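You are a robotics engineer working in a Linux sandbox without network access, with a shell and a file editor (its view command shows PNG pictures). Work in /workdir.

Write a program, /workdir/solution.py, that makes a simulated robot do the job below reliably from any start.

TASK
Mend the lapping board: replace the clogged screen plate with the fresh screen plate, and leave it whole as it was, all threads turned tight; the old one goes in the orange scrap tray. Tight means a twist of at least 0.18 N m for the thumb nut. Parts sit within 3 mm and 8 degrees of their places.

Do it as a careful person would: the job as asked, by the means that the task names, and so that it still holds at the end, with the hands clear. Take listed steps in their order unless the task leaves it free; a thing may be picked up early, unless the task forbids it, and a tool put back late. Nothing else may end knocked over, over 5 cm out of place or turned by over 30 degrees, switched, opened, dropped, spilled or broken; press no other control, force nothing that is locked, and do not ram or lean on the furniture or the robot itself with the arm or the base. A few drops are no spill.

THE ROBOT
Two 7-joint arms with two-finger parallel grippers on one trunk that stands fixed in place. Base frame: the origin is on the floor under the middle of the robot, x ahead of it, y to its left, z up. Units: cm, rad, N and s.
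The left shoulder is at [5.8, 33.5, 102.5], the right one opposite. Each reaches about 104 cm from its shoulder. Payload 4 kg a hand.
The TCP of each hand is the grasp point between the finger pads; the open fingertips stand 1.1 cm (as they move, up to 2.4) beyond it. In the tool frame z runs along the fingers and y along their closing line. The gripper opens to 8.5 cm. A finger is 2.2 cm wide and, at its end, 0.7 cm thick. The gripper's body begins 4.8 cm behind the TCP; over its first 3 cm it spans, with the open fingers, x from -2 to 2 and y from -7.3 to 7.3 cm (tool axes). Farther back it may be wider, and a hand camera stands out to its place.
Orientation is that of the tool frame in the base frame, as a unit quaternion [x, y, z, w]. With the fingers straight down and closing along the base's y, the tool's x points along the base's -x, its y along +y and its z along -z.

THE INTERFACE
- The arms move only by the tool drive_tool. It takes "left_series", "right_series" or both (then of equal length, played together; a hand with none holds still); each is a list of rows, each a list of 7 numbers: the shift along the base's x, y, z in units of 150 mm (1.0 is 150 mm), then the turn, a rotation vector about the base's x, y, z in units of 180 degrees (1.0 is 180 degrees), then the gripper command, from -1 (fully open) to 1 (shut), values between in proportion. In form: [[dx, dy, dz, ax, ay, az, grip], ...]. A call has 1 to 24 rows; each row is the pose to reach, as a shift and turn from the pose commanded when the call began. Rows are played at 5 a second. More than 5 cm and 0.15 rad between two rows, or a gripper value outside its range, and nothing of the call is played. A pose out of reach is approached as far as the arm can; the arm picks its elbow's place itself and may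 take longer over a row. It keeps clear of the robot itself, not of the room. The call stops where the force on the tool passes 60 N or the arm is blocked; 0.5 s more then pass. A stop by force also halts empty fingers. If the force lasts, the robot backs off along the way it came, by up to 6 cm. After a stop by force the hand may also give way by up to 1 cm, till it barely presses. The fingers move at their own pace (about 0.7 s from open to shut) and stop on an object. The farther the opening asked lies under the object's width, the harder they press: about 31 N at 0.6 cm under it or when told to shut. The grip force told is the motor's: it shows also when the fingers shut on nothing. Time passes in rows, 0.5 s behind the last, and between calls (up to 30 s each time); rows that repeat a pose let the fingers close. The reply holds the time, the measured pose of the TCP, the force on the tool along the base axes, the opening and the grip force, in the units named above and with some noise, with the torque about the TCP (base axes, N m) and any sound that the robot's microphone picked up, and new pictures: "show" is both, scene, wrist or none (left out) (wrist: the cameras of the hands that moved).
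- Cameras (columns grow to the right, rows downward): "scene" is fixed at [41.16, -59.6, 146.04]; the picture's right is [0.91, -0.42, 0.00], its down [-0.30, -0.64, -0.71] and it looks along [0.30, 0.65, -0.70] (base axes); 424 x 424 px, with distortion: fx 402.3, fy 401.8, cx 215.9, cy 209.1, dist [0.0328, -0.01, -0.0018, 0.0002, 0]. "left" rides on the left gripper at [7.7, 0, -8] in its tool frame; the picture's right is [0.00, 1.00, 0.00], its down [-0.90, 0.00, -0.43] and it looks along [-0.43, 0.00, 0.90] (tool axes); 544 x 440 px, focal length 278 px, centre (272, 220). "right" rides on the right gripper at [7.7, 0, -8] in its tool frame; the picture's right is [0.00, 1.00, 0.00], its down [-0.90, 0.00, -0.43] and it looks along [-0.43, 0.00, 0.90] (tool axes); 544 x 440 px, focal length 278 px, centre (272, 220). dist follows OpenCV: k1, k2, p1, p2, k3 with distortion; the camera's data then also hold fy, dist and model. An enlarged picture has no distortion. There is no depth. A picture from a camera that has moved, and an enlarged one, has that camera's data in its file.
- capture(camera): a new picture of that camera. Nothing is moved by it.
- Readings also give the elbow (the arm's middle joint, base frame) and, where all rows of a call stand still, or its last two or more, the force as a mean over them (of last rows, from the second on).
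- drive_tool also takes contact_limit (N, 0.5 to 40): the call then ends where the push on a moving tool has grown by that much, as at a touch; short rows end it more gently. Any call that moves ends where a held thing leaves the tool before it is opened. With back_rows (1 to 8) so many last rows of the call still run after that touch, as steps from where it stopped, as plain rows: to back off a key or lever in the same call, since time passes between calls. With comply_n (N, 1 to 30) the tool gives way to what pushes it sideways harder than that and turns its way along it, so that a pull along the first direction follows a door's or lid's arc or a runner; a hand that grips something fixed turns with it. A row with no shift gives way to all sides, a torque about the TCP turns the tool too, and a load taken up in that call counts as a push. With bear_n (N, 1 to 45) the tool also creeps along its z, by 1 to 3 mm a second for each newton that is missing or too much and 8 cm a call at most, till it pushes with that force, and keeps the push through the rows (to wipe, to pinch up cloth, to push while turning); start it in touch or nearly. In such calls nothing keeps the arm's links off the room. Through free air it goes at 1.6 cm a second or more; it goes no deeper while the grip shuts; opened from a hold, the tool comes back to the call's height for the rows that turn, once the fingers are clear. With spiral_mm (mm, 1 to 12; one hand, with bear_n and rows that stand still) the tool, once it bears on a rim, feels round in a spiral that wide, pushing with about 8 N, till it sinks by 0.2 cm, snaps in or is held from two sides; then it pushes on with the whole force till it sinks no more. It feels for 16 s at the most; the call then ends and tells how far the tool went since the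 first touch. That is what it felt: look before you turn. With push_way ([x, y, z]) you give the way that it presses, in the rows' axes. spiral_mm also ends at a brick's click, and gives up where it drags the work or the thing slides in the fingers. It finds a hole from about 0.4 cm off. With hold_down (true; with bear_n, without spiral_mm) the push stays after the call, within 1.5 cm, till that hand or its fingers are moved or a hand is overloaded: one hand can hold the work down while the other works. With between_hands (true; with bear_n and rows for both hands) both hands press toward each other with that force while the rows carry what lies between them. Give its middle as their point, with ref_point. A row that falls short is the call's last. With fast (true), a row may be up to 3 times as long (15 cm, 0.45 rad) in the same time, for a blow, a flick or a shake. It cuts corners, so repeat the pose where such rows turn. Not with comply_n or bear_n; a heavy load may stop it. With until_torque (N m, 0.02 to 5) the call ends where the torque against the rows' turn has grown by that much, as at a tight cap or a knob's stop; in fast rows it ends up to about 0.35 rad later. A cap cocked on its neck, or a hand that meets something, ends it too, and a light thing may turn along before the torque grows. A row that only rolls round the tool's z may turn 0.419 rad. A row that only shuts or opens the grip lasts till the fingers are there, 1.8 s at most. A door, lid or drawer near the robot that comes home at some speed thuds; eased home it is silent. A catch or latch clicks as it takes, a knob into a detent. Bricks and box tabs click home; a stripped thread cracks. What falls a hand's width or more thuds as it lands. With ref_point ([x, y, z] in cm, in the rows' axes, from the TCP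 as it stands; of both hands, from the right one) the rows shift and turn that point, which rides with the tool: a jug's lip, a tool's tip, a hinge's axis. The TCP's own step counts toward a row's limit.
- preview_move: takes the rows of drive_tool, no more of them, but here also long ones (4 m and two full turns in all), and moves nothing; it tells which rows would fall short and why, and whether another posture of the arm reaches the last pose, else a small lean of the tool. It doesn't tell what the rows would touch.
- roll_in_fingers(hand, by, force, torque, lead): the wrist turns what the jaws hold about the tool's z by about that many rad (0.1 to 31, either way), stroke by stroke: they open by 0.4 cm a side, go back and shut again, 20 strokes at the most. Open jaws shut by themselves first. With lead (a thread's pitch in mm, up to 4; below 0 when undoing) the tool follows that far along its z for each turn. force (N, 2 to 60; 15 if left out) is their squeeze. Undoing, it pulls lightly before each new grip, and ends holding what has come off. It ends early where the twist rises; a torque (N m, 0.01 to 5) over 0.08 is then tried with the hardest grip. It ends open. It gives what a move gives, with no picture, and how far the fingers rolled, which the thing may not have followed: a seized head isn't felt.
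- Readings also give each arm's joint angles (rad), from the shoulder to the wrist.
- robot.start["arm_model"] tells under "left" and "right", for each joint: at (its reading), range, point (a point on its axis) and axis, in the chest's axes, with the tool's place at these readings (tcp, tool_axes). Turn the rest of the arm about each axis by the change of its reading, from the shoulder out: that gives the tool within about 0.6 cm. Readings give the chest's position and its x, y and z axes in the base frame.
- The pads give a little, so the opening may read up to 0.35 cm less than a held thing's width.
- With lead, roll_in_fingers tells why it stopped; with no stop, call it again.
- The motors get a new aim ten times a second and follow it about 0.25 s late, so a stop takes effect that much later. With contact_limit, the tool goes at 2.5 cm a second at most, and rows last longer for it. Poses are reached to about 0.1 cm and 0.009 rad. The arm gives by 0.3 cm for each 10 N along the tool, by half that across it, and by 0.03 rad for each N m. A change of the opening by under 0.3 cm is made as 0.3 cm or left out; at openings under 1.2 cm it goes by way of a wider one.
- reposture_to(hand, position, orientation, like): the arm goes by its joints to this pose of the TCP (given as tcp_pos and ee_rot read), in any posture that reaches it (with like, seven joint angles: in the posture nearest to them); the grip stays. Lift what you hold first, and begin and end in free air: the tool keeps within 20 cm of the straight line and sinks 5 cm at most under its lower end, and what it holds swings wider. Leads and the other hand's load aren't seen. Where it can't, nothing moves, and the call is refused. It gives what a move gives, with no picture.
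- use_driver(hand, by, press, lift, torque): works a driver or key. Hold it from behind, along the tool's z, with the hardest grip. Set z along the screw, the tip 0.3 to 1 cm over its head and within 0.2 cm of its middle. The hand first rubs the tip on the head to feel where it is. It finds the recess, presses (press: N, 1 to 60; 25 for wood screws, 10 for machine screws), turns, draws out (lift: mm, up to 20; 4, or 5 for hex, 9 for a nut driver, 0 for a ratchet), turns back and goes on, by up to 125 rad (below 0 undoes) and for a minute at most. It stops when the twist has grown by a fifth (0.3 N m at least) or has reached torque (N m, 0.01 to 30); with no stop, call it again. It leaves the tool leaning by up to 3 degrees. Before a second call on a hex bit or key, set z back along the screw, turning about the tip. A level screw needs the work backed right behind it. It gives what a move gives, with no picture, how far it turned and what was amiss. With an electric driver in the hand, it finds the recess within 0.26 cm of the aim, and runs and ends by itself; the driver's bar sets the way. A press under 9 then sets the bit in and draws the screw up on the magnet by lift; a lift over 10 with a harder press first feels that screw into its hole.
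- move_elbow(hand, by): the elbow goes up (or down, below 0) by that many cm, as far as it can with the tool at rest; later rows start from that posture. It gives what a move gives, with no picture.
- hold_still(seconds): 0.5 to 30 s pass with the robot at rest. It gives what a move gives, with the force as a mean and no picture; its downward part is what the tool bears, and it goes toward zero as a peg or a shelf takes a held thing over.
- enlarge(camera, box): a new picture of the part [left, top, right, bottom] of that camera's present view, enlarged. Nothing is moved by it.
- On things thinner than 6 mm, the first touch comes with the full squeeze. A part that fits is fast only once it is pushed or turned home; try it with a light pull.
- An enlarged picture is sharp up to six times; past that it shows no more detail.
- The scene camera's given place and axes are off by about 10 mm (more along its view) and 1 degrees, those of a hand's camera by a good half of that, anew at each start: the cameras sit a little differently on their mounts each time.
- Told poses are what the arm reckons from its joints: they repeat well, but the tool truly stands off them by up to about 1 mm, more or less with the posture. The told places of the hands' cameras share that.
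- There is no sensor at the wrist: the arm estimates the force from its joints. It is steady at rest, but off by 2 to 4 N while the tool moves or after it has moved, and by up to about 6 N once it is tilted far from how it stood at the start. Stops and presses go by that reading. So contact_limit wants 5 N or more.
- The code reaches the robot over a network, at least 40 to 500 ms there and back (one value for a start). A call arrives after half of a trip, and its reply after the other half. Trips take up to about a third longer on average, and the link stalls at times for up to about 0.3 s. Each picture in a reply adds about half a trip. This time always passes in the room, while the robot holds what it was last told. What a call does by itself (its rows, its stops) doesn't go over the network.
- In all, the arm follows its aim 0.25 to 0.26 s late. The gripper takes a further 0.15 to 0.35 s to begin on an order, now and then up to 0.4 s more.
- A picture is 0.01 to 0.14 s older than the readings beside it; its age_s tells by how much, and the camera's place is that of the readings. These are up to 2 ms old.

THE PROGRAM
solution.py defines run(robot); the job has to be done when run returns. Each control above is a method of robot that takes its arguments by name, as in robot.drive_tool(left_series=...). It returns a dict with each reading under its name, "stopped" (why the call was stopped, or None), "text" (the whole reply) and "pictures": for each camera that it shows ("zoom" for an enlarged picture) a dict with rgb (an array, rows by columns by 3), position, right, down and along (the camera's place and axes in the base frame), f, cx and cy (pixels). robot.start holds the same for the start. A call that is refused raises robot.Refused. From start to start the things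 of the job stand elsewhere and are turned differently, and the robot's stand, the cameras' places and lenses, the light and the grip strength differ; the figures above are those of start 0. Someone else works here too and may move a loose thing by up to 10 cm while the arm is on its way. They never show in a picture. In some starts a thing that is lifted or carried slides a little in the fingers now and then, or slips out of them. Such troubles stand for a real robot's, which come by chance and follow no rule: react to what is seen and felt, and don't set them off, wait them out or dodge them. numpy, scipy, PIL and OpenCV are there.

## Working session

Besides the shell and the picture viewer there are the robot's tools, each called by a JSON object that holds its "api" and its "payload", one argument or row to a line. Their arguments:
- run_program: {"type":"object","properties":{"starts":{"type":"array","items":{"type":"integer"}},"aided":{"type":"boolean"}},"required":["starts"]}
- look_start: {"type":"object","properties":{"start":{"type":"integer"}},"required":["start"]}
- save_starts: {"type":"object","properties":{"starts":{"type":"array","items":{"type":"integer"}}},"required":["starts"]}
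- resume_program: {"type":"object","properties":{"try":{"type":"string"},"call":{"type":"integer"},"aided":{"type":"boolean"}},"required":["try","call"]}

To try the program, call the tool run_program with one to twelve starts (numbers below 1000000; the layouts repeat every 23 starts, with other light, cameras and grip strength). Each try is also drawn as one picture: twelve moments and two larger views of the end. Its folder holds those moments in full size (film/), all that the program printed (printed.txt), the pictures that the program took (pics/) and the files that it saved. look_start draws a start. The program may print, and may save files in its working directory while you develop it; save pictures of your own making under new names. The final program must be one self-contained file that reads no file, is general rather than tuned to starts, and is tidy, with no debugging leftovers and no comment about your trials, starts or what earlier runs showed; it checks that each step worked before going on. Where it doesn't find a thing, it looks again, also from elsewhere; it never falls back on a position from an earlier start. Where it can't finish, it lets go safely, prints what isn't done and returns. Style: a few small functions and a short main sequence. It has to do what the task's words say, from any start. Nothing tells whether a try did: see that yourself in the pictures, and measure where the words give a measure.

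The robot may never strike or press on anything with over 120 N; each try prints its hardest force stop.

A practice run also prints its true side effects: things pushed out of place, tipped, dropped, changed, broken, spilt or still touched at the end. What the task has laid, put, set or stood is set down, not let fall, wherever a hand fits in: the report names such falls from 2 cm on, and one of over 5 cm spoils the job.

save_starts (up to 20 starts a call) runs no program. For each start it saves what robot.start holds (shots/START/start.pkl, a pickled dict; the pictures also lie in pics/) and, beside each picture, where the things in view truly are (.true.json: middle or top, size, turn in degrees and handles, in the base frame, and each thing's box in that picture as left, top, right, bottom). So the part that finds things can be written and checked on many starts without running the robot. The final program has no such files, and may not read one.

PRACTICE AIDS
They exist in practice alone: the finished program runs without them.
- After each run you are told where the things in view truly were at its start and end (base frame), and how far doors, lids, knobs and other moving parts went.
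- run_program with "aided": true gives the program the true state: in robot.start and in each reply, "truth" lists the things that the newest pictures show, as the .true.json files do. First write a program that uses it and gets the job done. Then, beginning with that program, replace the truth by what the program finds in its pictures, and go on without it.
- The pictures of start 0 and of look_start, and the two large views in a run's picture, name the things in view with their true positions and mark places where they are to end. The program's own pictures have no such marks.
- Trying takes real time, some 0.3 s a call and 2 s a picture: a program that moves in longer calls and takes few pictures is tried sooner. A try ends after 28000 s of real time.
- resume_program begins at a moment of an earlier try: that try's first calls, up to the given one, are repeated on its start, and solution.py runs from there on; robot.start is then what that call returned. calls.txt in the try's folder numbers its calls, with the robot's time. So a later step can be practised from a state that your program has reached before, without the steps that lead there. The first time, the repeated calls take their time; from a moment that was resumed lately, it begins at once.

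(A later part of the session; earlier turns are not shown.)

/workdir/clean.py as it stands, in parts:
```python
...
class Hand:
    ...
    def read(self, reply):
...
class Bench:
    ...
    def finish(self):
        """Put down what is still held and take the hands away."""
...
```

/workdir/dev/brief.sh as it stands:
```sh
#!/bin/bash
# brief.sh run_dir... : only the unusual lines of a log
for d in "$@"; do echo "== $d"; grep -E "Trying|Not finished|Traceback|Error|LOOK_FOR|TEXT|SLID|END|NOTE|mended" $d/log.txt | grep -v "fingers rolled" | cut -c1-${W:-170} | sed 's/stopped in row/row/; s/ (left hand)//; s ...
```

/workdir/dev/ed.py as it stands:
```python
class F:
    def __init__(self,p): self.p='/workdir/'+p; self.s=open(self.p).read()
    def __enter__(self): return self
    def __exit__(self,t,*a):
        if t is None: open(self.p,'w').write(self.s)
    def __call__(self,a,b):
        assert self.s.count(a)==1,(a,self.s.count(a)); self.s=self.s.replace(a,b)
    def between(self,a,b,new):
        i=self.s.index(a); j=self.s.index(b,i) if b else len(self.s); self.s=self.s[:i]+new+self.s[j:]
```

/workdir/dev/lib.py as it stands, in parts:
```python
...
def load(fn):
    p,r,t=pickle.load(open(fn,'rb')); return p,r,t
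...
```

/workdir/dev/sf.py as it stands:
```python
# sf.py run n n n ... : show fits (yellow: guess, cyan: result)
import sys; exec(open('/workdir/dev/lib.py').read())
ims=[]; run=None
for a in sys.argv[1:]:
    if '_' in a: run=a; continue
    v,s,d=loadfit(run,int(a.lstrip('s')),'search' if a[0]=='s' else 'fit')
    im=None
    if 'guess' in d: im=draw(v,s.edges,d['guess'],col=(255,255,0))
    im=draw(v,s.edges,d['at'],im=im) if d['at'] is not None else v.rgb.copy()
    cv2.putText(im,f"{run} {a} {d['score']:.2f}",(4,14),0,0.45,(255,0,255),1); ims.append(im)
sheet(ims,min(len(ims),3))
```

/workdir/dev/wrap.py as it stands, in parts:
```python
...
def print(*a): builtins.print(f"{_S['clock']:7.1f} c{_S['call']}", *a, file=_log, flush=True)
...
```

```bash
cd /workdir; dev/brief.sh runs/024_start129; sed -n 1,40p runs/024_start129/log.txt | cut -c1-200; cat runs/024_start129/printed.txt | tail -12
```

```text
== runs/024_start129
  569.5 c221 Trying again: the screen clamp was not where it was expected.
  569.5 c221 LOOK_FOR ['screen clamp']
  606.5 c239 SLID screen clamp hand-frame [0.15, -0.02, -0.56] [-0.0, 1.0, -0.6]
  749.4 c313 SLID screen clamp hand-frame [-0.15, 0.04, -0.39] [-0.0, -2.4, 0.0]
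  801.7 c345 SLID screen clamp hand-frame [-0.01, -0.0, -0.19] [0.0, 0.8, 0.1]
  843.5 c368 Trying again: the guide fence has left the fingers.
  844.9 c369 LOOK_FOR ['guide fence']
 1394.5 c575 The board is mended.
 1400.6 c577 END cpu 28
  562.3 c216 PARK ['screen clamp']
  562.3 c216   plan screen clamp left [0.0, 0.0, 1.27] [180.0, 0.0, 0.0] 0.0s
  569.5 c220   fit1 BOARD 0.92 [69.97, 1.92, 75.2] [-84.3, 0.0, 0.0] d=[0.06, 0.07, 0.0] [0.0, 0.0, 0.7] | true [69.9, 1.9, 77.5] yaw -85.0 tilt 0
  569.5 c221   fit2 CLAMP 0.47 [68.55, 12.02, 78.2] [6.0, 0.0, 0.0] d=[-0.4, 0.19, 0.0] [0.0, 0.0, 0.2] | true [70.5, 7.6, 77.6] yaw 149.0 tilt 180
  569.5 c221 Trying again: the screen clamp was not where it was expected.
  569.5 c221 LOOK_FOR ['screen clamp']
  572.5 c223   search1 CLAMP z=75.7 [(0.76, [70.6, 7.3]), (0.55, [69.4, 12.1]), (0.54, [57.8, 11.8]), (0.52, [75.6, 28.7]), (0.46, [66.5, 19.7])] 0.4s
  572.5 c223   search2 CLAMP z=78.2 [(0.82, [70.6, 7.6]), (0.6, [69.4, 12.1]), (0.54, [75.0, 28.0]), (0.52, [58.1, -6.2]), (0.49, [58.8, 11.8])] 0.4s
  575.7 c225   fit3 CLAMP 0.85 [70.5, 7.68, 78.09] [59.1, 0.0, 0.0] d=[0.01, 0.12, -0.11] [0.0, 0.0, -1.0] | true [70.5, 7.6, 77.6] yaw 149.0 tilt 180
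  577.9 c227   fit4 CLAMP* 0.59 [70.49, 7.68, 78.09] [59.1, 0.0, 0.0] d=[-0.01, 0.01, -0.0] [0.0, 0.0, -0.0] | true [70.5, 7.6, 77.6] yaw 149.0 tilt 180
  577.9 c227   fit5 CLAMP* 0.58 [70.49, 7.67, 78.09] [59.1, 0.0, 0.0] d=[-0.0, -0.0, 0.0] [0.0, 0.0, -0.0] | true [70.5, 7.6, 77.6] yaw 149.0 tilt 180
  577.9 c227   fit6 CLAMP 0.85 [70.5, 7.68, 78.09] [59.1, 0.0, 0.0] d=[0.01, -0.0, 0.0] [0.0, 0.0, 0.0] | true [70.5, 7.6, 77.6] yaw 149.0 tilt 180
  577.9 c227   fit7 CLAMP 0.65 [70.48, 7.68, 78.09] [59.1, 0.0, 0.0] d=[-0.01, 0.01, 0.0] [0.0, 0.0, 0.0] | true [70.5, 7.6, 77.6] yaw 149.0 tilt 180
  577.9 c227   fit8 CLAMP* 0.67 [70.48, 7.68, 78.07] [59.0, -0.7, -0.7] d=[-0.01, 0.01, -0.02] [-0.7, -0.7, -0.2] | true [70.5, 7.6, 77.6] yaw 149.0 tilt 180
  577.9 c227   fit9 CLAMP* 0.67 [70.48, 7.68, 78.07] [59.0, -0.7, -0.7] d=[-0.0, 0.0, -0.0] [-0.0, -0.0, -0.0] | true [70.5, 7.6, 77.6] yaw 149.0 tilt 180
  577.9 c227   fit10 CLAMP 0.85 [70.49, 7.68, 78.07] [59.1, -0.7, -0.7] d=[0.0, -0.01, 0.0] [0.0, -0.0, 0.1] | true [70.5, 7.6, 77.6] yaw 149.0 tilt 180
  577.9 c227   fit11 CLAMP 0.70 [70.48, 7.68, 78.07] [59.0, -0.7, -0.7] d=[-0.0, 0.01, 0.0] [0.0, -0.0, 0.0] | true [70.5, 7.6, 77.6] yaw 149.0 tilt 180
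  577.9 c227   fit12 CLAMP* 0.64 [70.48, 7.68, 78.08] [59.0, -0.7, -2.0] d=[-0.01, 0.02, -0.0] [15.2, -0.7, -0.3] | true [70.5, 7.6, 77.6] yaw 149.0 tilt 180
  577.9 c227   fit13 CLAMP* 0.67 [70.48, 7.68, 78.07] [59.0, -0.7, -0.7] d=[0.0, -0.0, -0.01] [1.3, -0.0, -0.0] | true [70.5, 7.6, 77.6] yaw 149.0 tilt 180
  577.9 c227   fit14 CLAMP 0.85 [70.49, 7.68, 78.07] [59.1, -0.7, -0.7] d=[0.0, -0.01, -0.0] [0.0, 0.0, 0.1] | true [70.5, 7.6, 77.6] yaw 149.0 tilt 180
  577.9 c227   fit15 CLAMP 0.70 [70.48, 7.68, 78.07] [59.0, -0.7, -0.7] d=[-0.0, 0.01, -0.0] [0.0, 0.0, 0.0] | true [70.5, 7.6, 77.6] yaw 149.0 tilt 180
  577.9 c227   fit16 CLAMP* 0.64 [70.49, 7.67, 78.07] [59.0, -0.6, -0.2] d=[-0.01, 0.0, -0.02] [-17.4, -0.7, -0.0] | true [70.5, 7.6, 77.6] yaw 149.0 tilt 180
  577.9 c227   fit17 CLAMP* 0.67 [70.48, 7.68, 78.07] [59.0, -0.7, -0.7] d=[0.0, 0.0, -0.0] [-0.5, -0.0, -0.0] | true [70.5, 7.6, 77.6] yaw 149.0 tilt 180
  577.9 c227   fit18 CLAMP 0.85 [70.49, 7.67, 78.07] [59.1, -0.7, -0.7] d=[0.0, -0.01, 0.0] [0.0, 0.0, 0.1] | true [70.5, 7.6, 77.6] yaw 149.0 tilt 180
  577.9 c227   fit19 CLAMP 0.70 [70.48, 7.68, 78.07] [59.0, -0.7, -0.7] d=[-0.0, 0.01, -0.0] [0.0, 0.0, 0.0] | true [70.5, 7.6, 77.6] yaw 149.0 tilt 180
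  577.9 c227 PARK ['screen clamp']
  577.9 c227   plan screen clamp left [0.0, 0.0, 1.27] [180.0, 0.0, 0.0] 0.0s
  585.5 c229   fit20 CLAMP 0.79 [70.51, 7.64, 78.09] [59.1, 0.0, 0.0] d=[-0.02, -0.04, 0.0] [0.0, 0.0, -0.0] | true [70.5, 7.6, 77.6] yaw 149.0 tilt 180
  597.6 c235 TAKE ['screen clamp', '[0.01, 0.0, -1.26] [-180.0, 0.0, 0.0]']
  597.6 c236   fit21 CLAMP 0.63 [70.56, 7.62, 78.16] [59.8, -0.7, 0.1] d=[0.02, -0.06, 0.07] [0.0, -0.8, 0.9] | true [70.5, 7.6, 77.6] yaw 149.0 tilt 180
  597.6 c236   -> left [70.51, 7.65, 79.35] [-121.1, -0.1, -0.1] w 2.79 gf 32.6 stretch 70.2
  601.7 c237   spot screen clamp [74.5, 21.0, 75.2] [-60.0, 0.0, 0.0]
  606.5 c239   fit22 CLAMP 0.71 [74.39, 21.05, 82.93] [-59.5, 0.3, -0.1] d=[-0.13, -0.03, -0.49] [-0.0, 0.2, 0.3] | true [74.5, 20.9, 82.6] yaw 30.0 tilt 180
  606.5 c239 SLID screen clamp hand-frame [0.15, -0.02, -0.56] [-0.0, 1.0, -0.6]
  614.0 c241    stop left [74.6, 20.87, 76.95] F [1.1, -0.6, 0.3] w 2.79 stopped in row 23 (left hand): contact
  614.0 c241 LET_GO []
  615.3 c242   -> [74.6, 20.88, 76.94] [120.7, 0.9, 0.3]
  618.5 c245   fit23 CLAMP 0.59 [74.62, 20.9, 75.2] [-58.8, 0.0, 0.0] d=[0.11, 0.02, 0.0] [0.0, 0.0, 1.1] | true [74.6, 20.8, 74.6] yaw 31.0 tilt 180
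  618.5 c245 SCRAP ['clogged screen plate']
  618.5 c245   plan clogged screen plate right [-0.54, 0.0, 1.02] [0.0, 20.1, 0.0] 0.0s
```

View /workdir/runs/024_start129/film.png

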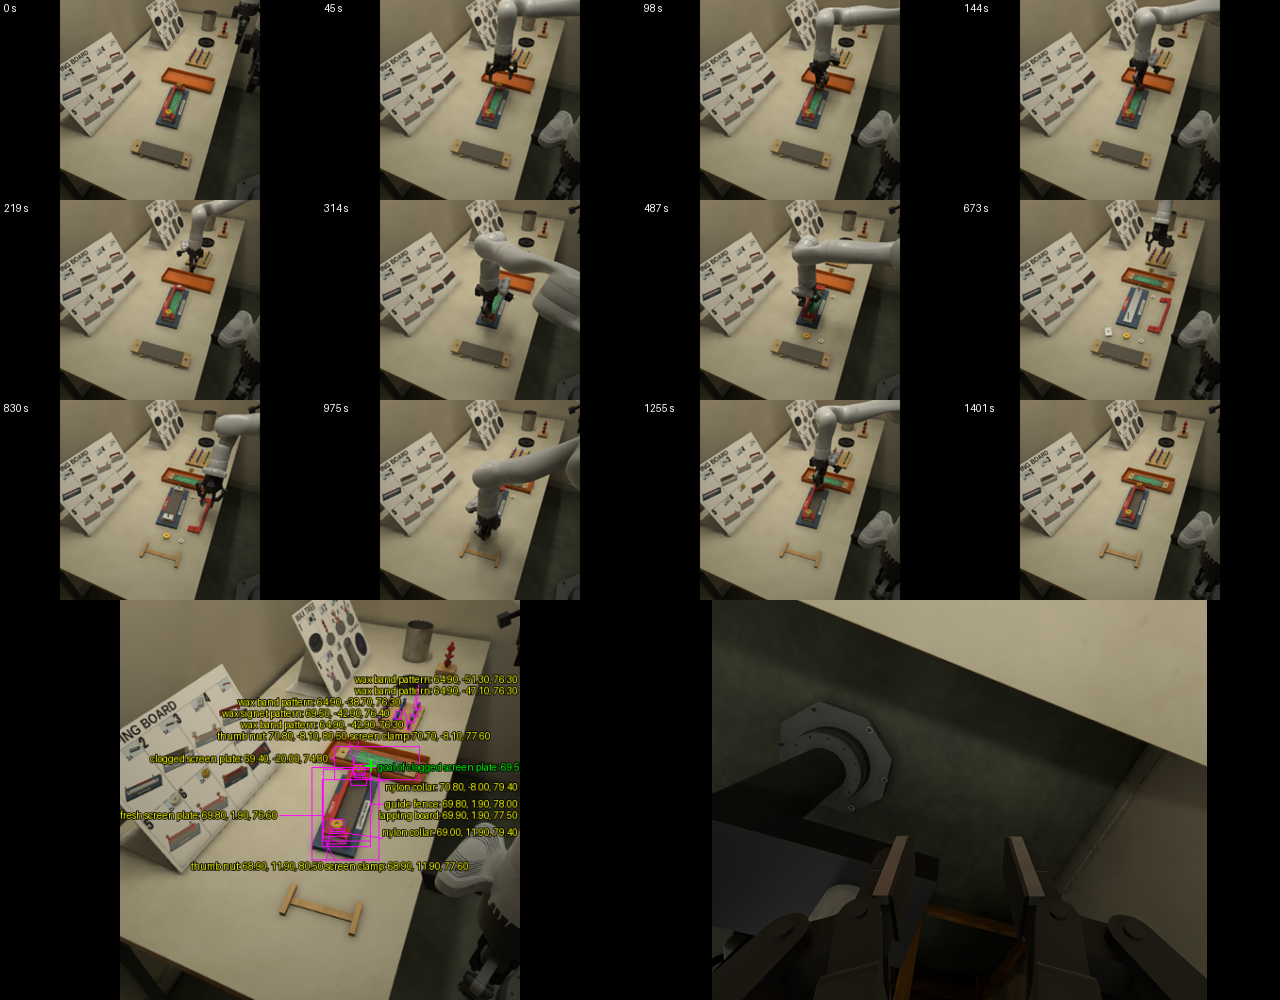

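```bash
cd /workdir && grep -h "CLAMP.*true" runs/024_start129/log.txt | sed 's/d=.*| true/| true/' | cut -c1-150 | tail -14; for r in runs/01[89]_* runs/02[01]_*; do echo $r; grep -h "CLAMP.*true" $r/log.txt | grep -o "tilt.*" | sort | uniq -c; done; python3 - <<'E'
import json,glob
for f in sorted(glob.glob('shots/1/*.true.json'))[:1]+sorted(glob.glob('shots/1/pics/*.true.json'))[:1]:
    t=json.load(open(f)); t=t['things'] if isinstance(t,dict) else t
    for x in t:
        if x['name'] in('screen clamp','nylon collar','thumb nut','guide fence','fresh screen plate'): print(x)
E
python3 dev/sf.py 023_start129 55 54 53; ls runs/023_start129/film | head -20
```

```text
  585.5 c229   fit20 CLAMP 0.79 [70.51, 7.64, 78.09] [59.1, 0.0, 0.0] | true [70.5, 7.6, 77.6] yaw 149.0 tilt 180
  597.6 c236   fit21 CLAMP 0.63 [70.56, 7.62, 78.16] [59.8, -0.7, 0.1] | true [70.5, 7.6, 77.6] yaw 149.0 tilt 180
  606.5 c239   fit22 CLAMP 0.71 [74.39, 21.05, 82.93] [-59.5, 0.3, -0.1] | true [74.5, 20.9, 82.6] yaw 30.0 tilt 180
  618.5 c245   fit23 CLAMP 0.59 [74.62, 20.9, 75.2] [-58.8, 0.0, 0.0] | true [74.6, 20.8, 74.6] yaw 31.0 tilt 180
  724.4 c299   fit37 CLAMP 0.67 [74.58, 20.85, 75.2] [-58.8, 0.0, 0.0] | true [74.6, 20.8, 74.6] yaw 31.0 tilt 180
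  737.5 c306   fit38 CLAMP 0.66 [74.47, 20.91, 74.99] [-58.7, 0.1, 0.4] | true [74.6, 20.8, 74.6] yaw 31.0 tilt 180
  749.4 c313   fit42 CLAMP 0.81 [68.98, 11.83, 82.93] [6.0, -2.1, -0.2] | true [68.9, 11.9, 82.3] yaw 96.0 tilt 179
  771.5 c329   fit44 CLAMP 0.64 [68.87, 11.99, 78.2] [6.0, 0.0, 0.0] | true [68.9, 11.9, 77.6] yaw 95.0 tilt 180
  779.9 c333   fit45 CLAMP 0.80 [57.85, -32.48, 75.2] [14.6, 0.0, 0.0] | true [57.9, -32.5, 74.6] yaw -75.0 tilt 0
  790.4 c338   fit46 CLAMP 0.66 [57.85, -32.44, 75.28] [14.4, -0.6, 0.1] | true [57.9, -32.5, 74.7] yaw -75.0 tilt 0
  801.7 c345   fit50 CLAMP 0.73 [70.84, -8.05, 83.43] [4.5, 0.5, 0.1] | true [70.8, -8.1, 82.8] yaw -85.0 tilt 0
  817.4 c356   fit52 CLAMP 0.89 [70.7, -8.14, 78.2] [4.1, 0.0, 0.0] | true [70.7, -8.1, 77.6] yaw -86.0 tilt 0
  881.7 c386   fit75 CLAMP 0.58 [68.77, 11.88, 78.2] [5.7, 0.0, 0.0] | true [68.9, 11.9, 77.6] yaw 95.0 tilt 180
  881.7 c387   fit76 CLAMP 0.00 [70.78, -8.06, 78.2] [5.7, 0.0, 0.0] | true [70.7, -8.1, 77.6] yaw -86.0 tilt 0
runs/018_start71
runs/019_start71
      2 tilt 0
     16 tilt 23
runs/020_start71
      6 tilt 0
     11 tilt 180
runs/021_start71
      1 tilt 0
      4 tilt 180
{'name': 'fresh screen plate', 'centre': [68.7, 27.4, 75.6], 'size': [23.2, 5.6, 0.8], 'yaw': 3.0, 'tilt': 0, 'foot_top_z': [75.2, 76.0], 'box': [299, 238, 334, 342]}
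{'name': 'guide fence', 'centre': [67.9, 8.7, 78.0], 'size': [23.0, 5.6, 1.9], 'yaw': -84.0, 'tilt': 0, 'foot_top_z': [77.1, 79.0], 'box': [175, 284, 278, 320]}
{'name': 'screen clamp', 'centre': [66.9, 18.6, 77.6], 'size': [2.8, 4.4, 1.2], 'yaw': -84.0, 'tilt': 0, 'foot_top_z': [77.0, 78.2]}
{'name': 'nylon collar', 'centre': [66.9, 18.6, 79.4], 'size': [2.1, 2.1, 0.8], 'yaw': -84.0, 'tilt': 0, 'foot_top_z': [79.0, 79.8], 'box': [262, 295, 274, 301]}
{'name': 'screen clamp', 'centre': [68.9, -1.3, 77.6], 'size': [2.8, 4.4, 1.2], 'yaw': -84.0, 'tilt': 0, 'foot_top_z': [77.0, 78.2]}
{'name': 'nylon collar', 'centre': [68.9, -1.3, 79.4], 'size': [2.1, 2.1, 0.8], 'yaw': -84.0, 'tilt': 0, 'foot_top_z': [79.0, 79.8]}
{'name': 'thumb nut', 'centre': [66.9, 18.6, 80.5], 'size': [2.9, 2.9, 1.5], 'yaw': -84.0, 'tilt': 0, 'foot_top_z': [79.8, 81.3], 'box': [259, 299, 277, 316]}
{'name': 'thumb nut', 'centre': [68.9, -1.3, 80.5], 'size': [2.9, 2.9, 1.5], 'yaw': -84.0, 'tilt': 0, 'foot_top_z': [79.8, 81.3]}
00_0s.png
01_34s.png
02_64s.png
03_93s.png
04_118s.png
05_157s.png
06_219s.png
07_276s.png
08_352s.png
09_436s.png
10_573s.png
11_703s.png
```

View /workdir/m.png

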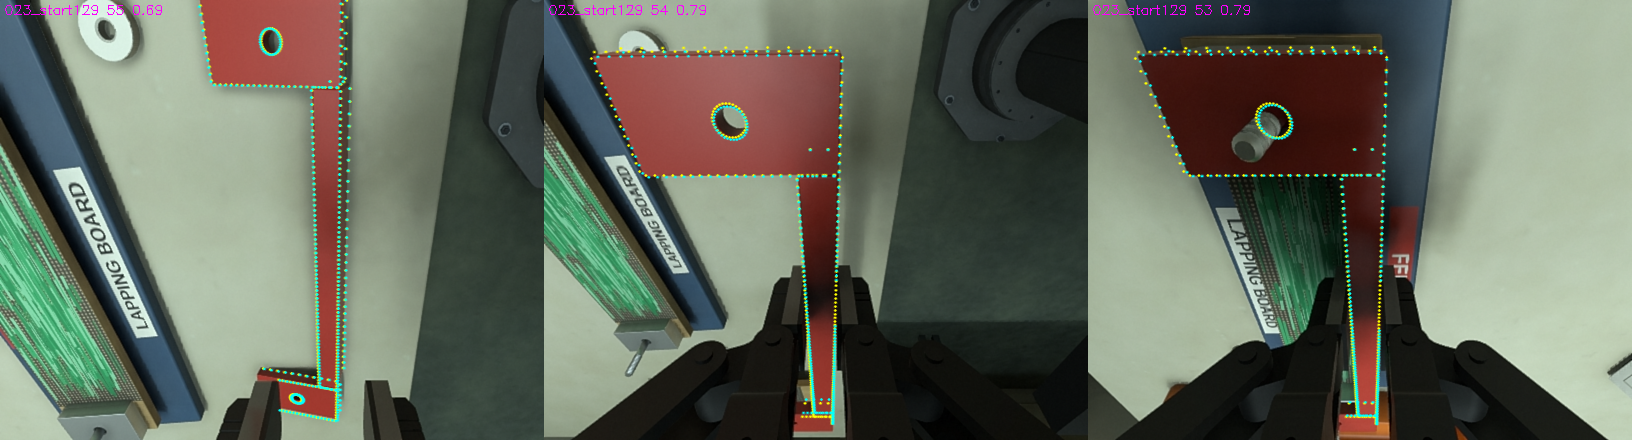

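```bash
cd /workdir && cat > /tmp/e.py <<'E'
from ed import F
import glob
with F('src/e_job.py') as r:
    r('''        print(f"Not finished: {trouble}.")
    bench.finish()''','''        missing = ", ".join(part.name for part in bench.stack if not part.seated)
        print(f"Not finished: {trouble}. Not on the board: {missing or 'nothing'}.")
    finally:
        bench.finish()''')
for k,f in enumerate(sorted(glob.glob('/workdir/src/[a-z]_*.py'))):
    s=open(f).read().strip('\n')+'\n'
    open(f,'w').write(('\n\n' if k else '')+s)
E
PYTHONPATH=dev python3 /tmp/e.py; dev/build.sh dev; grep -n -B3 -A1 "^# -----" clean.py | head -50
```

```text
1215 clean.py
25-    """A step could not be finished."""
26-
27-
28:# ---------------------------------------------------------------- poses
29-
--
73-    return norm(a[:2, 3] - b[:2, 3])
74-
75-
76:# ---------------------------------------------------------------- the things of the job
77-
--
190-             [(ORANGE, np.vstack([patch(-13, 13, -5, -4), patch(-13, 13, 4, 5)]))])
191-
192-
193:# ---------------------------------------------------------------- seeing
194-
--
354-    return best
355-
356-
357:# ---------------------------------------------------------------- searching
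358-
--
426-    return [at for _, at in sorted(matches, key=lambda match: -match[0])]
427-
428-
429:# ---------------------------------------------------------------- moving
430-
--
681-                return
682-
683-
684:# ---------------------------------------------------------------- the workplace
685-
--
1165-                hand.retire()
1166-
1167-
1168:# ---------------------------------------------------------------- the job
1169-
```

{"api": "run_program", "payload": {
  "starts": [137,138,139,140,142,143,144,147,148,150]
}}

```text
start 137: the program ran to its end; ended at 1227 s after 524 calls; force stops 0; side effects: none; picture: runs/025_start137/film.png
truly, at the start (base frame, cm): lapping board middle [66.8, 9.1, 77.5], turned -107.0 degrees; fresh screen plate middle [68.8, 28.6, 75.6], turned -18.0 degrees; guide fence middle [66.8, 9.1, 78.0], turned -107.0 degrees; screen clamp middle [69.8, 18.6, 77.6], turned -107.0 degrees; nylon collar middle [69.8, 18.6, 79.4], turned -107.0 degrees; screen clamp middle [63.8, -0.5, 77.6], turned -107.0 degrees; nylon collar middle [63.8, -0.5, 79.4], turned -107.0 degrees; thumb nut middle [69.8, 18.6, 80.5], turned -107.0 degrees; thumb nut middle [63.8, -0.5, 80.5], turned -107.0 degrees; clogged screen plate middle [66.8, 9.1, 76.6], turned -107.0 degrees; orange scrap tray top [69.5, -20.0, 74.4], turned -90.0 degrees; scrap tray middle [69.5, -20.0, 75.4], turned -90.0 degrees; plate rest middle [68.8, 28.6, 74.6], turned -108.0 degrees; wax band pattern middle [64.9, -38.7, 76.3], turned -90.0 degrees; wax signet pattern middle [69.5, -38.7, 76.4], turned -90.0 degrees; wax band pattern middle [64.9, -42.9, 76.3], turned -90.0 degrees
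truly, at the end (base frame, cm): lapping board middle [66.8, 9.1, 77.5], turned -107.0 degrees; fresh screen plate middle [66.8, 9.1, 76.6], turned -107.0 degrees; guide fence middle [66.8, 9.1, 78.0], turned -107.0 degrees; screen clamp middle [69.8, 18.7, 77.6], turned -107.0 degrees; nylon collar middle [69.8, 18.7, 79.4], turned -108.0 degrees; screen clamp middle [63.9, -0.5, 77.6], turned -107.0 degrees; nylon collar middle [63.9, -0.5, 79.4], turned -109.0 degrees; thumb nut middle [69.8, 18.6, 80.5], turned 35.0 degrees; thumb nut middle [63.9, -0.5, 80.5], turned 28.0 degrees; clogged screen plate middle [69.5, -20.1, 74.8], turned 0.0 degrees; orange scrap tray top [69.5, -20.0, 74.4], turned -90.0 degrees; wax band pattern middle [64.9, -42.9, 76.3], turned -90.0 degrees; wax band pattern middle [64.9, -38.7, 76.3], turned -90.0 degrees; wax band pattern middle [64.9, -47.1, 76.3], turned -90.0 degrees; wax band pattern middle [64.9, -51.3, 76.3], turned -90.0 degrees; wax signet pattern middle [69.5, -42.9, 76.4], turned -90.0 degrees

start 138: the program ran to its end; ended at 1163 s after 519 calls; force stops 0; side effects: none; picture: runs/025_start138/film.png
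truly, at the start (base frame, cm): lapping board middle [65.9, 7.5, 77.5], turned -106.0 degrees; fresh screen plate middle [71.6, 25.5, 75.6], turned -18.0 degrees; guide fence middle [65.9, 7.5, 78.0], turned -106.0 degrees; screen clamp middle [68.7, 17.1, 77.6], turned -106.0 degrees; nylon collar middle [68.7, 17.1, 79.4], turned -106.0 degrees; screen clamp middle [63.1, -2.1, 77.6], turned -106.0 degrees; nylon collar middle [63.1, -2.1, 79.4], turned -106.0 degrees; thumb nut middle [68.7, 17.1, 80.5], turned -106.0 degrees; thumb nut middle [63.1, -2.1, 80.5], turned -106.0 degrees; clogged screen plate middle [65.9, 7.5, 76.6], turned -106.0 degrees; orange scrap tray top [72.6, -21.3, 74.4], turned 62.0 degrees; plate rest middle [71.6, 25.5, 74.6], turned -108.0 degrees
truly, at the end (base frame, cm): lapping board middle [65.9, 7.5, 77.5], turned -106.0 degrees; fresh screen plate middle [65.9, 7.6, 76.6], turned -107.0 degrees; guide fence middle [65.9, 7.6, 78.0], turned -107.0 degrees; screen clamp middle [68.8, 17.2, 77.6], turned -107.0 degrees; nylon collar middle [68.7, 17.1, 79.4], turned -107.0 degrees; screen clamp middle [63.1, -2.1, 77.6], turned -107.0 degrees; nylon collar middle [63.1, -2.1, 79.4], turned -76.0 degrees; thumb nut middle [68.7, 17.1, 80.5], turned -12.0 degrees; thumb nut middle [63.1, -2.1, 80.5], turned 25.0 degrees; clogged screen plate middle [72.5, -21.3, 74.8], turned 151.0 degrees; orange scrap tray top [72.7, -21.3, 74.4], turned 62.0 degrees; pattern block middle [69.5, -55.0, 74.8], turned -90.0 degrees; wax bezel pattern middle [74.1, -48.7, 76.6], turned -90.0 degrees; plate rest middle [71.8, 25.6, 74.6], turned -108.0 degrees

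start 139: the program ran to its end; ended at 1425 s after 570 calls; force stops 0; side effects: none; picture: runs/025_start139/film.png
truly, at the start (base frame, cm): lapping board middle [67.9, 8.7, 77.5], turned -84.0 degrees; fresh screen plate middle [68.7, 27.5, 75.6], turned 3.0 degrees; guide fence middle [67.9, 8.7, 78.0], turned -84.0 degrees; screen clamp middle [66.9, 18.7, 77.6], turned -84.0 degrees; nylon collar middle [66.9, 18.7, 79.4], turned -84.0 degrees; screen clamp middle [68.9, -1.2, 77.6], turned -84.0 degrees; nylon collar middle [68.9, -1.2, 79.4], turned -84.0 degrees; thumb nut middle [66.9, 18.7, 80.5], turned -84.0 degrees; thumb nut middle [68.9, -1.2, 80.5], turned -84.0 degrees; clogged screen plate middle [67.9, 8.7, 76.6], turned -84.0 degrees; orange scrap tray top [74.5, -25.0, 74.4], turned -90.0 degrees; plate rest middle [68.7, 27.5, 74.6], turned -87.0 degrees; scrap tray middle [74.5, -25.0, 75.4], turned -90.0 degrees
truly, at the end (base frame, cm): lapping board middle [67.7, 8.6, 77.5], turned -85.0 degrees; fresh screen plate middle [67.8, 8.6, 76.6], turned -86.0 degrees; guide fence middle [67.7, 8.7, 78.0], turned -85.0 degrees; screen clamp middle [66.9, 18.7, 77.6], turned -85.0 degrees; nylon collar middle [66.9, 18.6, 79.4], turned -87.0 degrees; screen clamp middle [68.6, -1.4, 77.6], turned -85.0 degrees; nylon collar middle [68.5, -1.3, 79.4], turned -87.0 degrees; thumb nut middle [66.9, 18.6, 80.5], turned -5.0 degrees; thumb nut middle [68.5, -1.3, 80.5], turned 11.0 degrees; clogged screen plate middle [74.5, -25.0, 74.8], turned 180.0 degrees; orange scrap tray top [74.6, -25.0, 74.4], turned -90.0 degrees; wax band pattern middle [69.9, -43.7, 76.3], turned -90.0 degrees; wax band pattern middle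 [69.9, -47.9, 76.3], turned -90.0 degrees; wax band pattern middle [69.9, -52.1, 76.3], turned -90.0 degrees; plate rest middle [68.8, 27.5, 74.6], turned -87.0 degrees; wax signet pattern middle [74.5, -43.7, 76.4], turned -90.0 degrees

start 140: the program ran to its end; ended at 1299 s after 557 calls; force stops 0; side effects: none; picture: runs/025_start140/film.png
truly, at the start (base frame, cm): lapping board middle [72.3, 12.7, 77.5], turned -108.0 degrees; fresh screen plate middle [78.9, 39.0, 75.6], turned -18.0 degrees; guide fence middle [72.3, 12.7, 78.0], turned -108.0 degrees; screen clamp middle [75.4, 22.2, 77.6], turned -108.0 degrees; nylon collar middle [75.4, 22.2, 79.4], turned -108.0 degrees; screen clamp middle [69.1, 3.2, 77.6], turned -108.0 degrees; nylon collar middle [69.1, 3.2, 79.4], turned -108.0 degrees; thumb nut middle [75.4, 22.2, 80.5], turned -108.0 degrees; thumb nut middle [69.1, 3.2, 80.5], turned -108.0 degrees; clogged screen plate middle [72.3, 12.7, 76.6], turned -108.0 degrees; orange scrap tray top [69.5, -15.0, 74.4], turned -90.0 degrees; plate rest middle [78.9, 39.0, 74.6], turned -108.0 degrees; wax band pattern middle [64.9, -33.7, 76.3], turned -90.0 degrees; scrap tray middle [69.5, -15.0, 75.4], turned -90.0 degrees; wax band pattern middle [64.9, -37.9, 76.3], turned -90.0 degrees
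truly, at the end (base frame, cm): lapping board middle [72.2, 12.8, 77.5], turned -108.0 degrees; fresh screen plate middle [72.3, 12.8, 76.6], turned -108.0 degrees; guide fence middle [72.3, 12.8, 78.0], turned -108.0 degrees; screen clamp middle [75.2, 22.4, 77.6], turned 73.0 degrees; nylon collar middle [75.3, 22.3, 79.4], turned -108.0 degrees; screen clamp middle [69.1, 3.2, 77.6], turned 71.0 degrees; nylon collar middle [69.0, 3.3, 79.4], turned -108.0 degrees; thumb nut middle [75.2, 22.3, 80.5], turned -19.0 degrees; thumb nut middle [69.1, 3.3, 80.5], turned -14.0 degrees; clogged screen plate middle [69.4, -15.1, 74.8], turned -180.0 degrees; orange scrap tray top [69.6, -15.0, 74.4], turned -90.0 degrees; wax band pattern middle [64.9, -33.7, 76.3], turned -90.0 degrees; wax signet pattern middle [69.5, -33.7, 76.4], turned -90.0 degrees; pattern block middle [69.5, -40.0, 74.8], turned -90.0 degrees; wax bezel pattern middle [74.1, -33.7, 76.6], turned -90.0 degrees

start 142: the program ran to its end; ended at 1239 s after 534 calls; force stops 0; side effects: none; picture: runs/025_start142/film.png
truly, at the start (base frame, cm): lapping board middle [73.1, 12.6, 77.5], turned -91.0 degrees; fresh screen plate middle [65.9, 30.4, 75.6], turned 3.0 degrees; guide fence middle [73.1, 12.6, 78.0], turned -91.0 degrees; screen clamp middle [73.4, 22.6, 77.6], turned -91.0 degrees; nylon collar middle [73.4, 22.6, 79.4], turned -91.0 degrees; screen clamp middle [72.8, 2.6, 77.6], turned -91.0 degrees; nylon collar middle [72.8, 2.6, 79.4], turned -91.0 degrees; thumb nut middle [73.4, 22.6, 80.5], turned -91.0 degrees; thumb nut middle [72.8, 2.6, 80.5], turned -91.0 degrees; clogged screen plate middle [73.1, 12.6, 76.6], turned -91.0 degrees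; orange scrap tray top [69.5, -20.0, 74.4], turned -90.0 degrees; scrap tray middle [69.5, -20.0, 75.4], turned -90.0 degrees; plate rest middle [65.9, 30.4, 74.6], turned -87.0 degrees; wax band pattern middle [64.9, -38.7, 76.3], turned -90.0 degrees; wax signet pattern middle [69.5, -38.7, 76.4], turned -90.0 degrees; wax band pattern middle [64.9, -42.9, 76.3], turned -90.0 degrees
truly, at the end (base frame, cm): lapping board middle [71.0, 12.6, 77.5], turned -101.0 degrees; fresh screen plate middle [71.0, 12.6, 76.6], turned -102.0 degrees; guide fence middle [71.0, 12.6, 78.0], turned -101.0 degrees; screen clamp middle [72.9, 22.5, 77.6], turned -101.0 degrees; nylon collar middle [72.9, 22.4, 79.4], turned -99.0 degrees; screen clamp middle [69.0, 2.8, 77.6], turned -101.0 degrees; nylon collar middle [69.1, 2.8, 79.4], turned -100.0 degrees; thumb nut middle [72.9, 22.4, 80.5], turned -7.0 degrees; thumb nut middle [69.0, 2.8, 80.5], turned 4.0 degrees; clogged screen plate middle [69.5, -20.1, 74.8], turned 179.0 degrees; orange scrap tray top [69.6, -20.1, 74.4], turned -90.0 degrees; wax band pattern middle [64.9, -42.9, 76.3], turned -90.0 degrees; wax band pattern middle [64.9, -38.7, 76.3], turned -90.0 degrees; wax band pattern middle [64.9, -47.1, 76.3], turned -90.0 degrees; wax band pattern middle [64.9, -51.3, 76.3], turned -90.0 degrees; wax signet pattern middle [69.5, -42.9, 76.4], turned -90.0 degrees

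start 143: the program ran to its end; ended at 1290 s after 537 calls; force stops 0; side effects: none; picture: runs/025_start143/film.png
truly, at the start (base frame, cm): lapping board middle [67.8, -2.2, 77.5], turned -95.0 degrees; fresh screen plate middle [68.4, 24.8, 75.6], turned -5.0 degrees; guide fence middle [67.8, -2.2, 78.0], turned -95.0 degrees; screen clamp middle [68.8, 7.7, 77.6], turned -95.0 degrees; nylon collar middle [68.8, 7.7, 79.4], turned -95.0 degrees; screen clamp middle [66.9, -12.2, 77.6], turned -95.0 degrees; nylon collar middle [66.9, -12.2, 79.4], turned -95.0 degrees; thumb nut middle [68.8, 7.7, 80.5], turned -95.0 degrees; thumb nut middle [66.9, -12.2, 80.5], turned -95.0 degrees; clogged screen plate middle [67.8, -2.2, 76.6], turned -95.0 degrees; orange scrap tray top [69.5, -30.0, 74.4], turned -90.0 degrees; scrap tray middle [69.5, -30.0, 75.4], turned -90.0 degrees; wax band pattern middle [64.9, -48.7, 76.3], turned -90.0 degrees; wax signet pattern middle [69.5, -48.7, 76.4], turned -90.0 degrees; wax band pattern middle [64.9, -52.9, 76.3], turned -90.0 degrees; wax bezel pattern middle [74.1, -48.7, 76.6], turned -90.0 degrees
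truly, at the end (base frame, cm): lapping board middle [67.8, -2.2, 77.5], turned -95.0 degrees; fresh screen plate middle [67.8, -2.2, 76.6], turned -95.0 degrees; guide fence middle [67.9, -2.3, 78.0], turned -95.0 degrees; screen clamp middle [68.8, 7.8, 77.6], turned -96.0 degrees; nylon collar middle [68.8, 7.7, 79.4], turned -89.0 degrees; screen clamp middle [66.8, -12.2, 77.6], turned -95.0 degrees; nylon collar middle [66.9, -12.2, 79.4], turned -90.0 degrees; thumb nut middle [68.8, 7.7, 80.5], turned 59.0 degrees; thumb nut middle [66.9, -12.2, 80.5], turned -14.0 degrees; clogged screen plate middle [69.5, -30.0, 74.8], turned 0.0 degrees; orange scrap tray top [69.5, -30.0, 74.4], turned -90.0 degrees; scrap tray middle [69.5, -30.0, 75.4], turned -90.0 degrees; pattern block middle [69.5, -55.0, 74.8], turned -90.0 degrees; plate rest middle [68.4, 24.9, 74.6], turned -95.0 degrees

start 144: the program ran to its end; ended at 1293 s after 525 calls; force stops 0; side effects: none; picture: runs/025_start144/film.png
truly, at the start (base frame, cm): lapping board middle [62.1, 8.2, 77.5], turned -103.0 degrees; fresh screen plate middle [66.4, 34.9, 75.6], turned -13.0 degrees; guide fence middle [62.1, 8.2, 78.0], turned -103.0 degrees; screen clamp middle [64.4, 17.9, 77.6], turned -103.0 degrees; nylon collar middle [64.4, 17.9, 79.4], turned -103.0 degrees; screen clamp middle [59.7, -1.6, 77.6], turned -103.0 degrees; nylon collar middle [59.7, -1.6, 79.4], turned -103.0 degrees; thumb nut middle [64.4, 17.9, 80.5], turned -103.0 degrees; thumb nut middle [59.7, -1.6, 80.5], turned -103.0 degrees; clogged screen plate middle [62.1, 8.2, 76.6], turned -103.0 degrees; orange scrap tray top [69.5, -15.0, 74.4], turned -90.0 degrees; plate rest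 middle [66.4, 34.9, 74.6], turned -103.0 degrees; scrap tray middle [69.5, -15.0, 75.4], turned -90.0 degrees; wax band pattern middle [64.9, -33.7, 76.3], turned -90.0 degrees
truly, at the end (base frame, cm): lapping board middle [62.1, 8.2, 77.5], turned -104.0 degrees; fresh screen plate middle [62.0, 8.2, 76.6], turned -103.0 degrees; guide fence middle [62.0, 8.3, 78.0], turned -104.0 degrees; screen clamp middle [64.5, 17.9, 77.6], turned -104.0 degrees; nylon collar middle [64.5, 17.9, 79.4], turned -103.0 degrees; screen clamp middle [59.7, -1.6, 77.6], turned -104.0 degrees; nylon collar middle [59.7, -1.6, 79.4], turned -94.0 degrees; thumb nut middle [64.4, 17.9, 80.5], turned 39.0 degrees; thumb nut middle [59.7, -1.6, 80.5], turned 26.0 degrees; clogged screen plate middle [69.6, -15.0, 74.8], turned -180.0 degrees; orange scrap tray top [69.6, -15.0, 74.4], turned -90.0 degrees; wax band pattern middle [64.9, -37.9, 76.3], turned -90.0 degrees; wax signet pattern middle [69.5, -37.9, 76.4], turned -90.0 degrees; plate rest middle [66.6, 34.9, 74.6], turned -103.0 degrees; pattern block middle [69.5, -40.0, 74.8], turned -90.0 degrees

start 147: the program ran to its end; ended at 1198 s after 525 calls; force stops 0; side effects: none; picture: runs/025_start147/film.png
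truly, at the start (base frame, cm): lapping board middle [69.8, -2.7, 77.5], turned -96.0 degrees; fresh screen plate middle [70.7, 24.3, 75.6], turned -6.0 degrees; guide fence middle [69.8, -2.7, 78.0], turned -96.0 degrees; screen clamp middle [70.9, 7.2, 77.6], turned -96.0 degrees; nylon collar middle [70.9, 7.2, 79.4], turned -96.0 degrees; screen clamp middle [68.8, -12.7, 77.6], turned -96.0 degrees; nylon collar middle [68.8, -12.7, 79.4], turned -96.0 degrees; thumb nut middle [70.9, 7.2, 80.5], turned -96.0 degrees; thumb nut middle [68.8, -12.7, 80.5], turned -96.0 degrees; clogged screen plate middle [69.8, -2.7, 76.6], turned -96.0 degrees; orange scrap tray top [69.5, -25.0, 74.4], turned -90.0 degrees; plate rest middle [70.7, 24.3, 74.6], turned -96.0 degrees; scrap tray middle [69.5, -25.0, 75.4], turned -90.0 degrees; wax band pattern middle [64.9, -43.7, 76.3], turned -90.0 degrees; wax signet pattern middle [69.5, -43.7, 76.4], turned -90.0 degrees; wax band pattern middle [64.9, -47.9, 76.3], turned -90.0 degrees
truly, at the end (base frame, cm): lapping board middle [69.8, -2.7, 77.5], turned -96.0 degrees; fresh screen plate middle [69.9, -2.8, 76.6], turned -96.0 degrees; guide fence middle [69.9, -2.7, 78.0], turned -96.0 degrees; screen clamp middle [71.0, 7.3, 77.6], turned -97.0 degrees; nylon collar middle [71.0, 7.2, 79.4], turned -100.0 degrees; screen clamp middle [68.8, -12.7, 77.6], turned -96.0 degrees; nylon collar middle [68.8, -12.7, 79.4], turned -92.0 degrees; thumb nut middle [70.9, 7.2, 80.5], turned 63.0 degrees; thumb nut middle [68.8, -12.7, 80.5], turned 44.0 degrees; clogged screen plate middle [69.7, -25.1, 74.8], turned -180.0 degrees; orange scrap tray top [69.5, -25.0, 74.4], turned -90.0 degrees; wax band pattern middle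 [64.9, -43.7, 76.3], turned -90.0 degrees; wax band pattern middle [64.9, -47.9, 76.3], turned -90.0 degrees; wax band pattern middle [64.9, -52.1, 76.3], turned -90.0 degrees; wax band pattern middle [64.9, -56.3, 76.3], turned -90.0 degrees; wax signet pattern middle [69.5, -43.7, 76.4], turned -90.0 degrees

start 148: the program ran to its end; ended at 1430 s after 528 calls; force stops 0; side effects: none; picture: runs/025_start148/film.png
truly, at the start (base frame, cm): lapping board middle [69.4, -5.6, 77.5], turned -104.0 degrees; fresh screen plate middle [74.0, 21.0, 75.6], turned -14.0 degrees; guide fence middle [69.4, -5.6, 78.0], turned -104.0 degrees; screen clamp middle [71.8, 4.1, 77.6], turned -104.0 degrees; nylon collar middle [71.8, 4.1, 79.4], turned -104.0 degrees; screen clamp middle [67.0, -15.3, 77.6], turned -104.0 degrees; nylon collar middle [67.0, -15.3, 79.4], turned -104.0 degrees; thumb nut middle [71.8, 4.1, 80.5], turned -104.0 degrees; thumb nut middle [67.0, -15.3, 80.5], turned -104.0 degrees; clogged screen plate middle [69.4, -5.6, 76.6], turned -104.0 degrees; orange scrap tray top [74.5, -30.0, 74.4], turned -90.0 degrees
truly, at the end (base frame, cm): lapping board middle [68.4, -5.2, 77.5], turned -99.0 degrees; fresh screen plate middle [68.5, -5.3, 76.6], turned -99.0 degrees; guide fence middle [68.4, -5.1, 78.0], turned -99.0 degrees; screen clamp middle [70.0, 4.7, 77.6], turned -99.0 degrees; nylon collar middle [70.0, 4.7, 79.4], turned -84.0 degrees; screen clamp middle [66.9, -15.2, 77.6], turned -99.0 degrees; nylon collar middle [66.9, -15.0, 79.4], turned -95.0 degrees; thumb nut middle [70.0, 4.7, 80.5], turned -36.0 degrees; thumb nut middle [66.9, -15.1, 80.5], turned 42.0 degrees; clogged screen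 plate middle [74.4, -30.0, 74.8], turned 180.0 degrees; orange scrap tray top [74.5, -30.0, 74.4], turned -90.0 degrees; scrap tray middle [74.5, -30.0, 75.4], turned -90.0 degrees; pattern block middle [74.5, -55.0, 74.8], turned -90.0 degrees

start 150: the program ran to its end; ended at 1333 s after 507 calls; force stops 0; side effects: none; picture: runs/025_start150/film.png
truly, at the start (base frame, cm): lapping board middle [71.5, 11.4, 77.5], turned -107.0 degrees; fresh screen plate middle [77.6, 37.7, 75.6], turned -17.0 degrees; guide fence middle [71.5, 11.4, 78.0], turned -107.0 degrees; screen clamp middle [74.5, 20.9, 77.6], turned -107.0 degrees; nylon collar middle [74.5, 20.9, 79.4], turned -107.0 degrees; screen clamp middle [68.6, 1.8, 77.6], turned -107.0 degrees; nylon collar middle [68.6, 1.8, 79.4], turned -107.0 degrees; thumb nut middle [74.5, 20.9, 80.5], turned -107.0 degrees; thumb nut middle [68.6, 1.8, 80.5], turned -107.0 degrees; clogged screen plate middle [71.5, 11.4, 76.6], turned -107.0 degrees; orange scrap tray top [69.5, -20.0, 74.4], turned -90.0 degrees; scrap tray middle [69.5, -20.0, 75.4], turned -90.0 degrees
truly, at the end (base frame, cm): lapping board middle [71.5, 11.4, 77.5], turned -107.0 degrees; fresh screen plate middle [71.6, 11.4, 76.6], turned -107.0 degrees; guide fence middle [71.6, 11.3, 78.0], turned -107.0 degrees; screen clamp middle [74.5, 21.0, 77.6], turned -106.0 degrees; nylon collar middle [74.5, 21.0, 79.4], turned -107.0 degrees; screen clamp middle [68.5, 1.8, 77.6], turned -107.0 degrees; nylon collar middle [68.5, 1.9, 79.4], turned -107.0 degrees; thumb nut middle [74.5, 20.9, 80.5], turned 64.0 degrees; thumb nut middle [68.6, 1.8, 80.5], turned 32.0 degrees; clogged screen plate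 middle [69.5, -19.9, 74.8], turned -180.0 degrees; orange scrap tray top [69.6, -20.0, 74.4], turned -90.0 degrees; wax band pattern middle [64.9, -42.9, 76.3], turned -90.0 degrees; wax band pattern middle [64.9, -38.7, 76.3], turned -90.0 degrees; wax signet pattern middle [69.5, -42.9, 76.4], turned -90.0 degrees; wax signet pattern middle [69.5, -38.7, 76.4], turned -90.0 degrees; wax signet pattern middle [69.5, -47.1, 76.4], turned -90.0 degrees
```

```bash
cd /workdir; dev/brief.sh runs/025_start* | grep -v SLID; for d in runs/025_start*; do cat $d/printed.txt | tail -3; done | sort | uniq -c | head
```

```text
== runs/025_start137
  544.2 c226 Trying again: the clogged screen plate has left the fingers.
  545.9 c227 LOOK_FOR ['clogged screen plate']
 1221.6 c522 The board is mended.
 1227.3 c524 END cpu 45
== runs/025_start138
 1158.2 c517 The board is mended.
 1162.7 c519 END cpu 37
== runs/025_start139
  107.2 c47 LOOK_FOR ['lapping board']
  525.0 c188 Trying again: the guide fence has left the fingers.
  526.7 c189 LOOK_FOR ['guide fence']
  681.0 c269 Trying again: the clogged screen plate has left the fingers.
  682.9 c270 LOOK_FOR ['clogged screen plate']
 1418.6 c568 The board is mended.
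 1425.1 c570 END cpu 53
== runs/025_start140
   92.6 c45 LOOK_FOR ['lapping board']
  675.9 c289 Trying again: the screen clamp has left the fingers.
  677.1 c290 LOOK_FOR ['screen clamp']
  758.2 c336 Trying again: the screen clamp has left the fingers.
  759.5 c337 LOOK_FOR ['screen clamp']
 1293.2 c555 The board is mended.
 1298.8 c557 END cpu 49
== runs/025_start142
   93.5 c45 LOOK_FOR ['lapping board']
 1233.2 c532 The board is mended.
 1238.7 c534 END cpu 42
== runs/025_start143
  802.4 c358 Trying again: the fingers have not got the nylon collar.
  808.7 c362 Trying again: the nylon collar was not where it was expected.
  808.7 c362 LOOK_FOR ['nylon collar']
  816.0 c368 LOOK_FOR ['nylon collar']
 1284.4 c535 The board is mended.
 1290.2 c537 END cpu 48
== runs/025_start144
 1286.1 c523 The board is mended.
 1292.6 c525 END cpu 39
== runs/025_start147
  726.4 c336 Trying again: the fingers have not got the nylon collar.
  737.1 c342 Trying again: the nylon collar was not where it was expected.
  737.1 c342 LOOK_FOR ['nylon collar']
  744.1 c348 LOOK_FOR ['nylon collar']
 1192.6 c523 The board is mended.
 1197.9 c525 END cpu 50
== runs/025_start148
  109.9 c45 LOOK_FOR ['lapping board']
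 1422.6 c526 The board is mended.
 1430.0 c528 END cpu 41
== runs/025_start150
 1326.3 c505 The board is mended.
 1333.0 c507 END cpu 37
```

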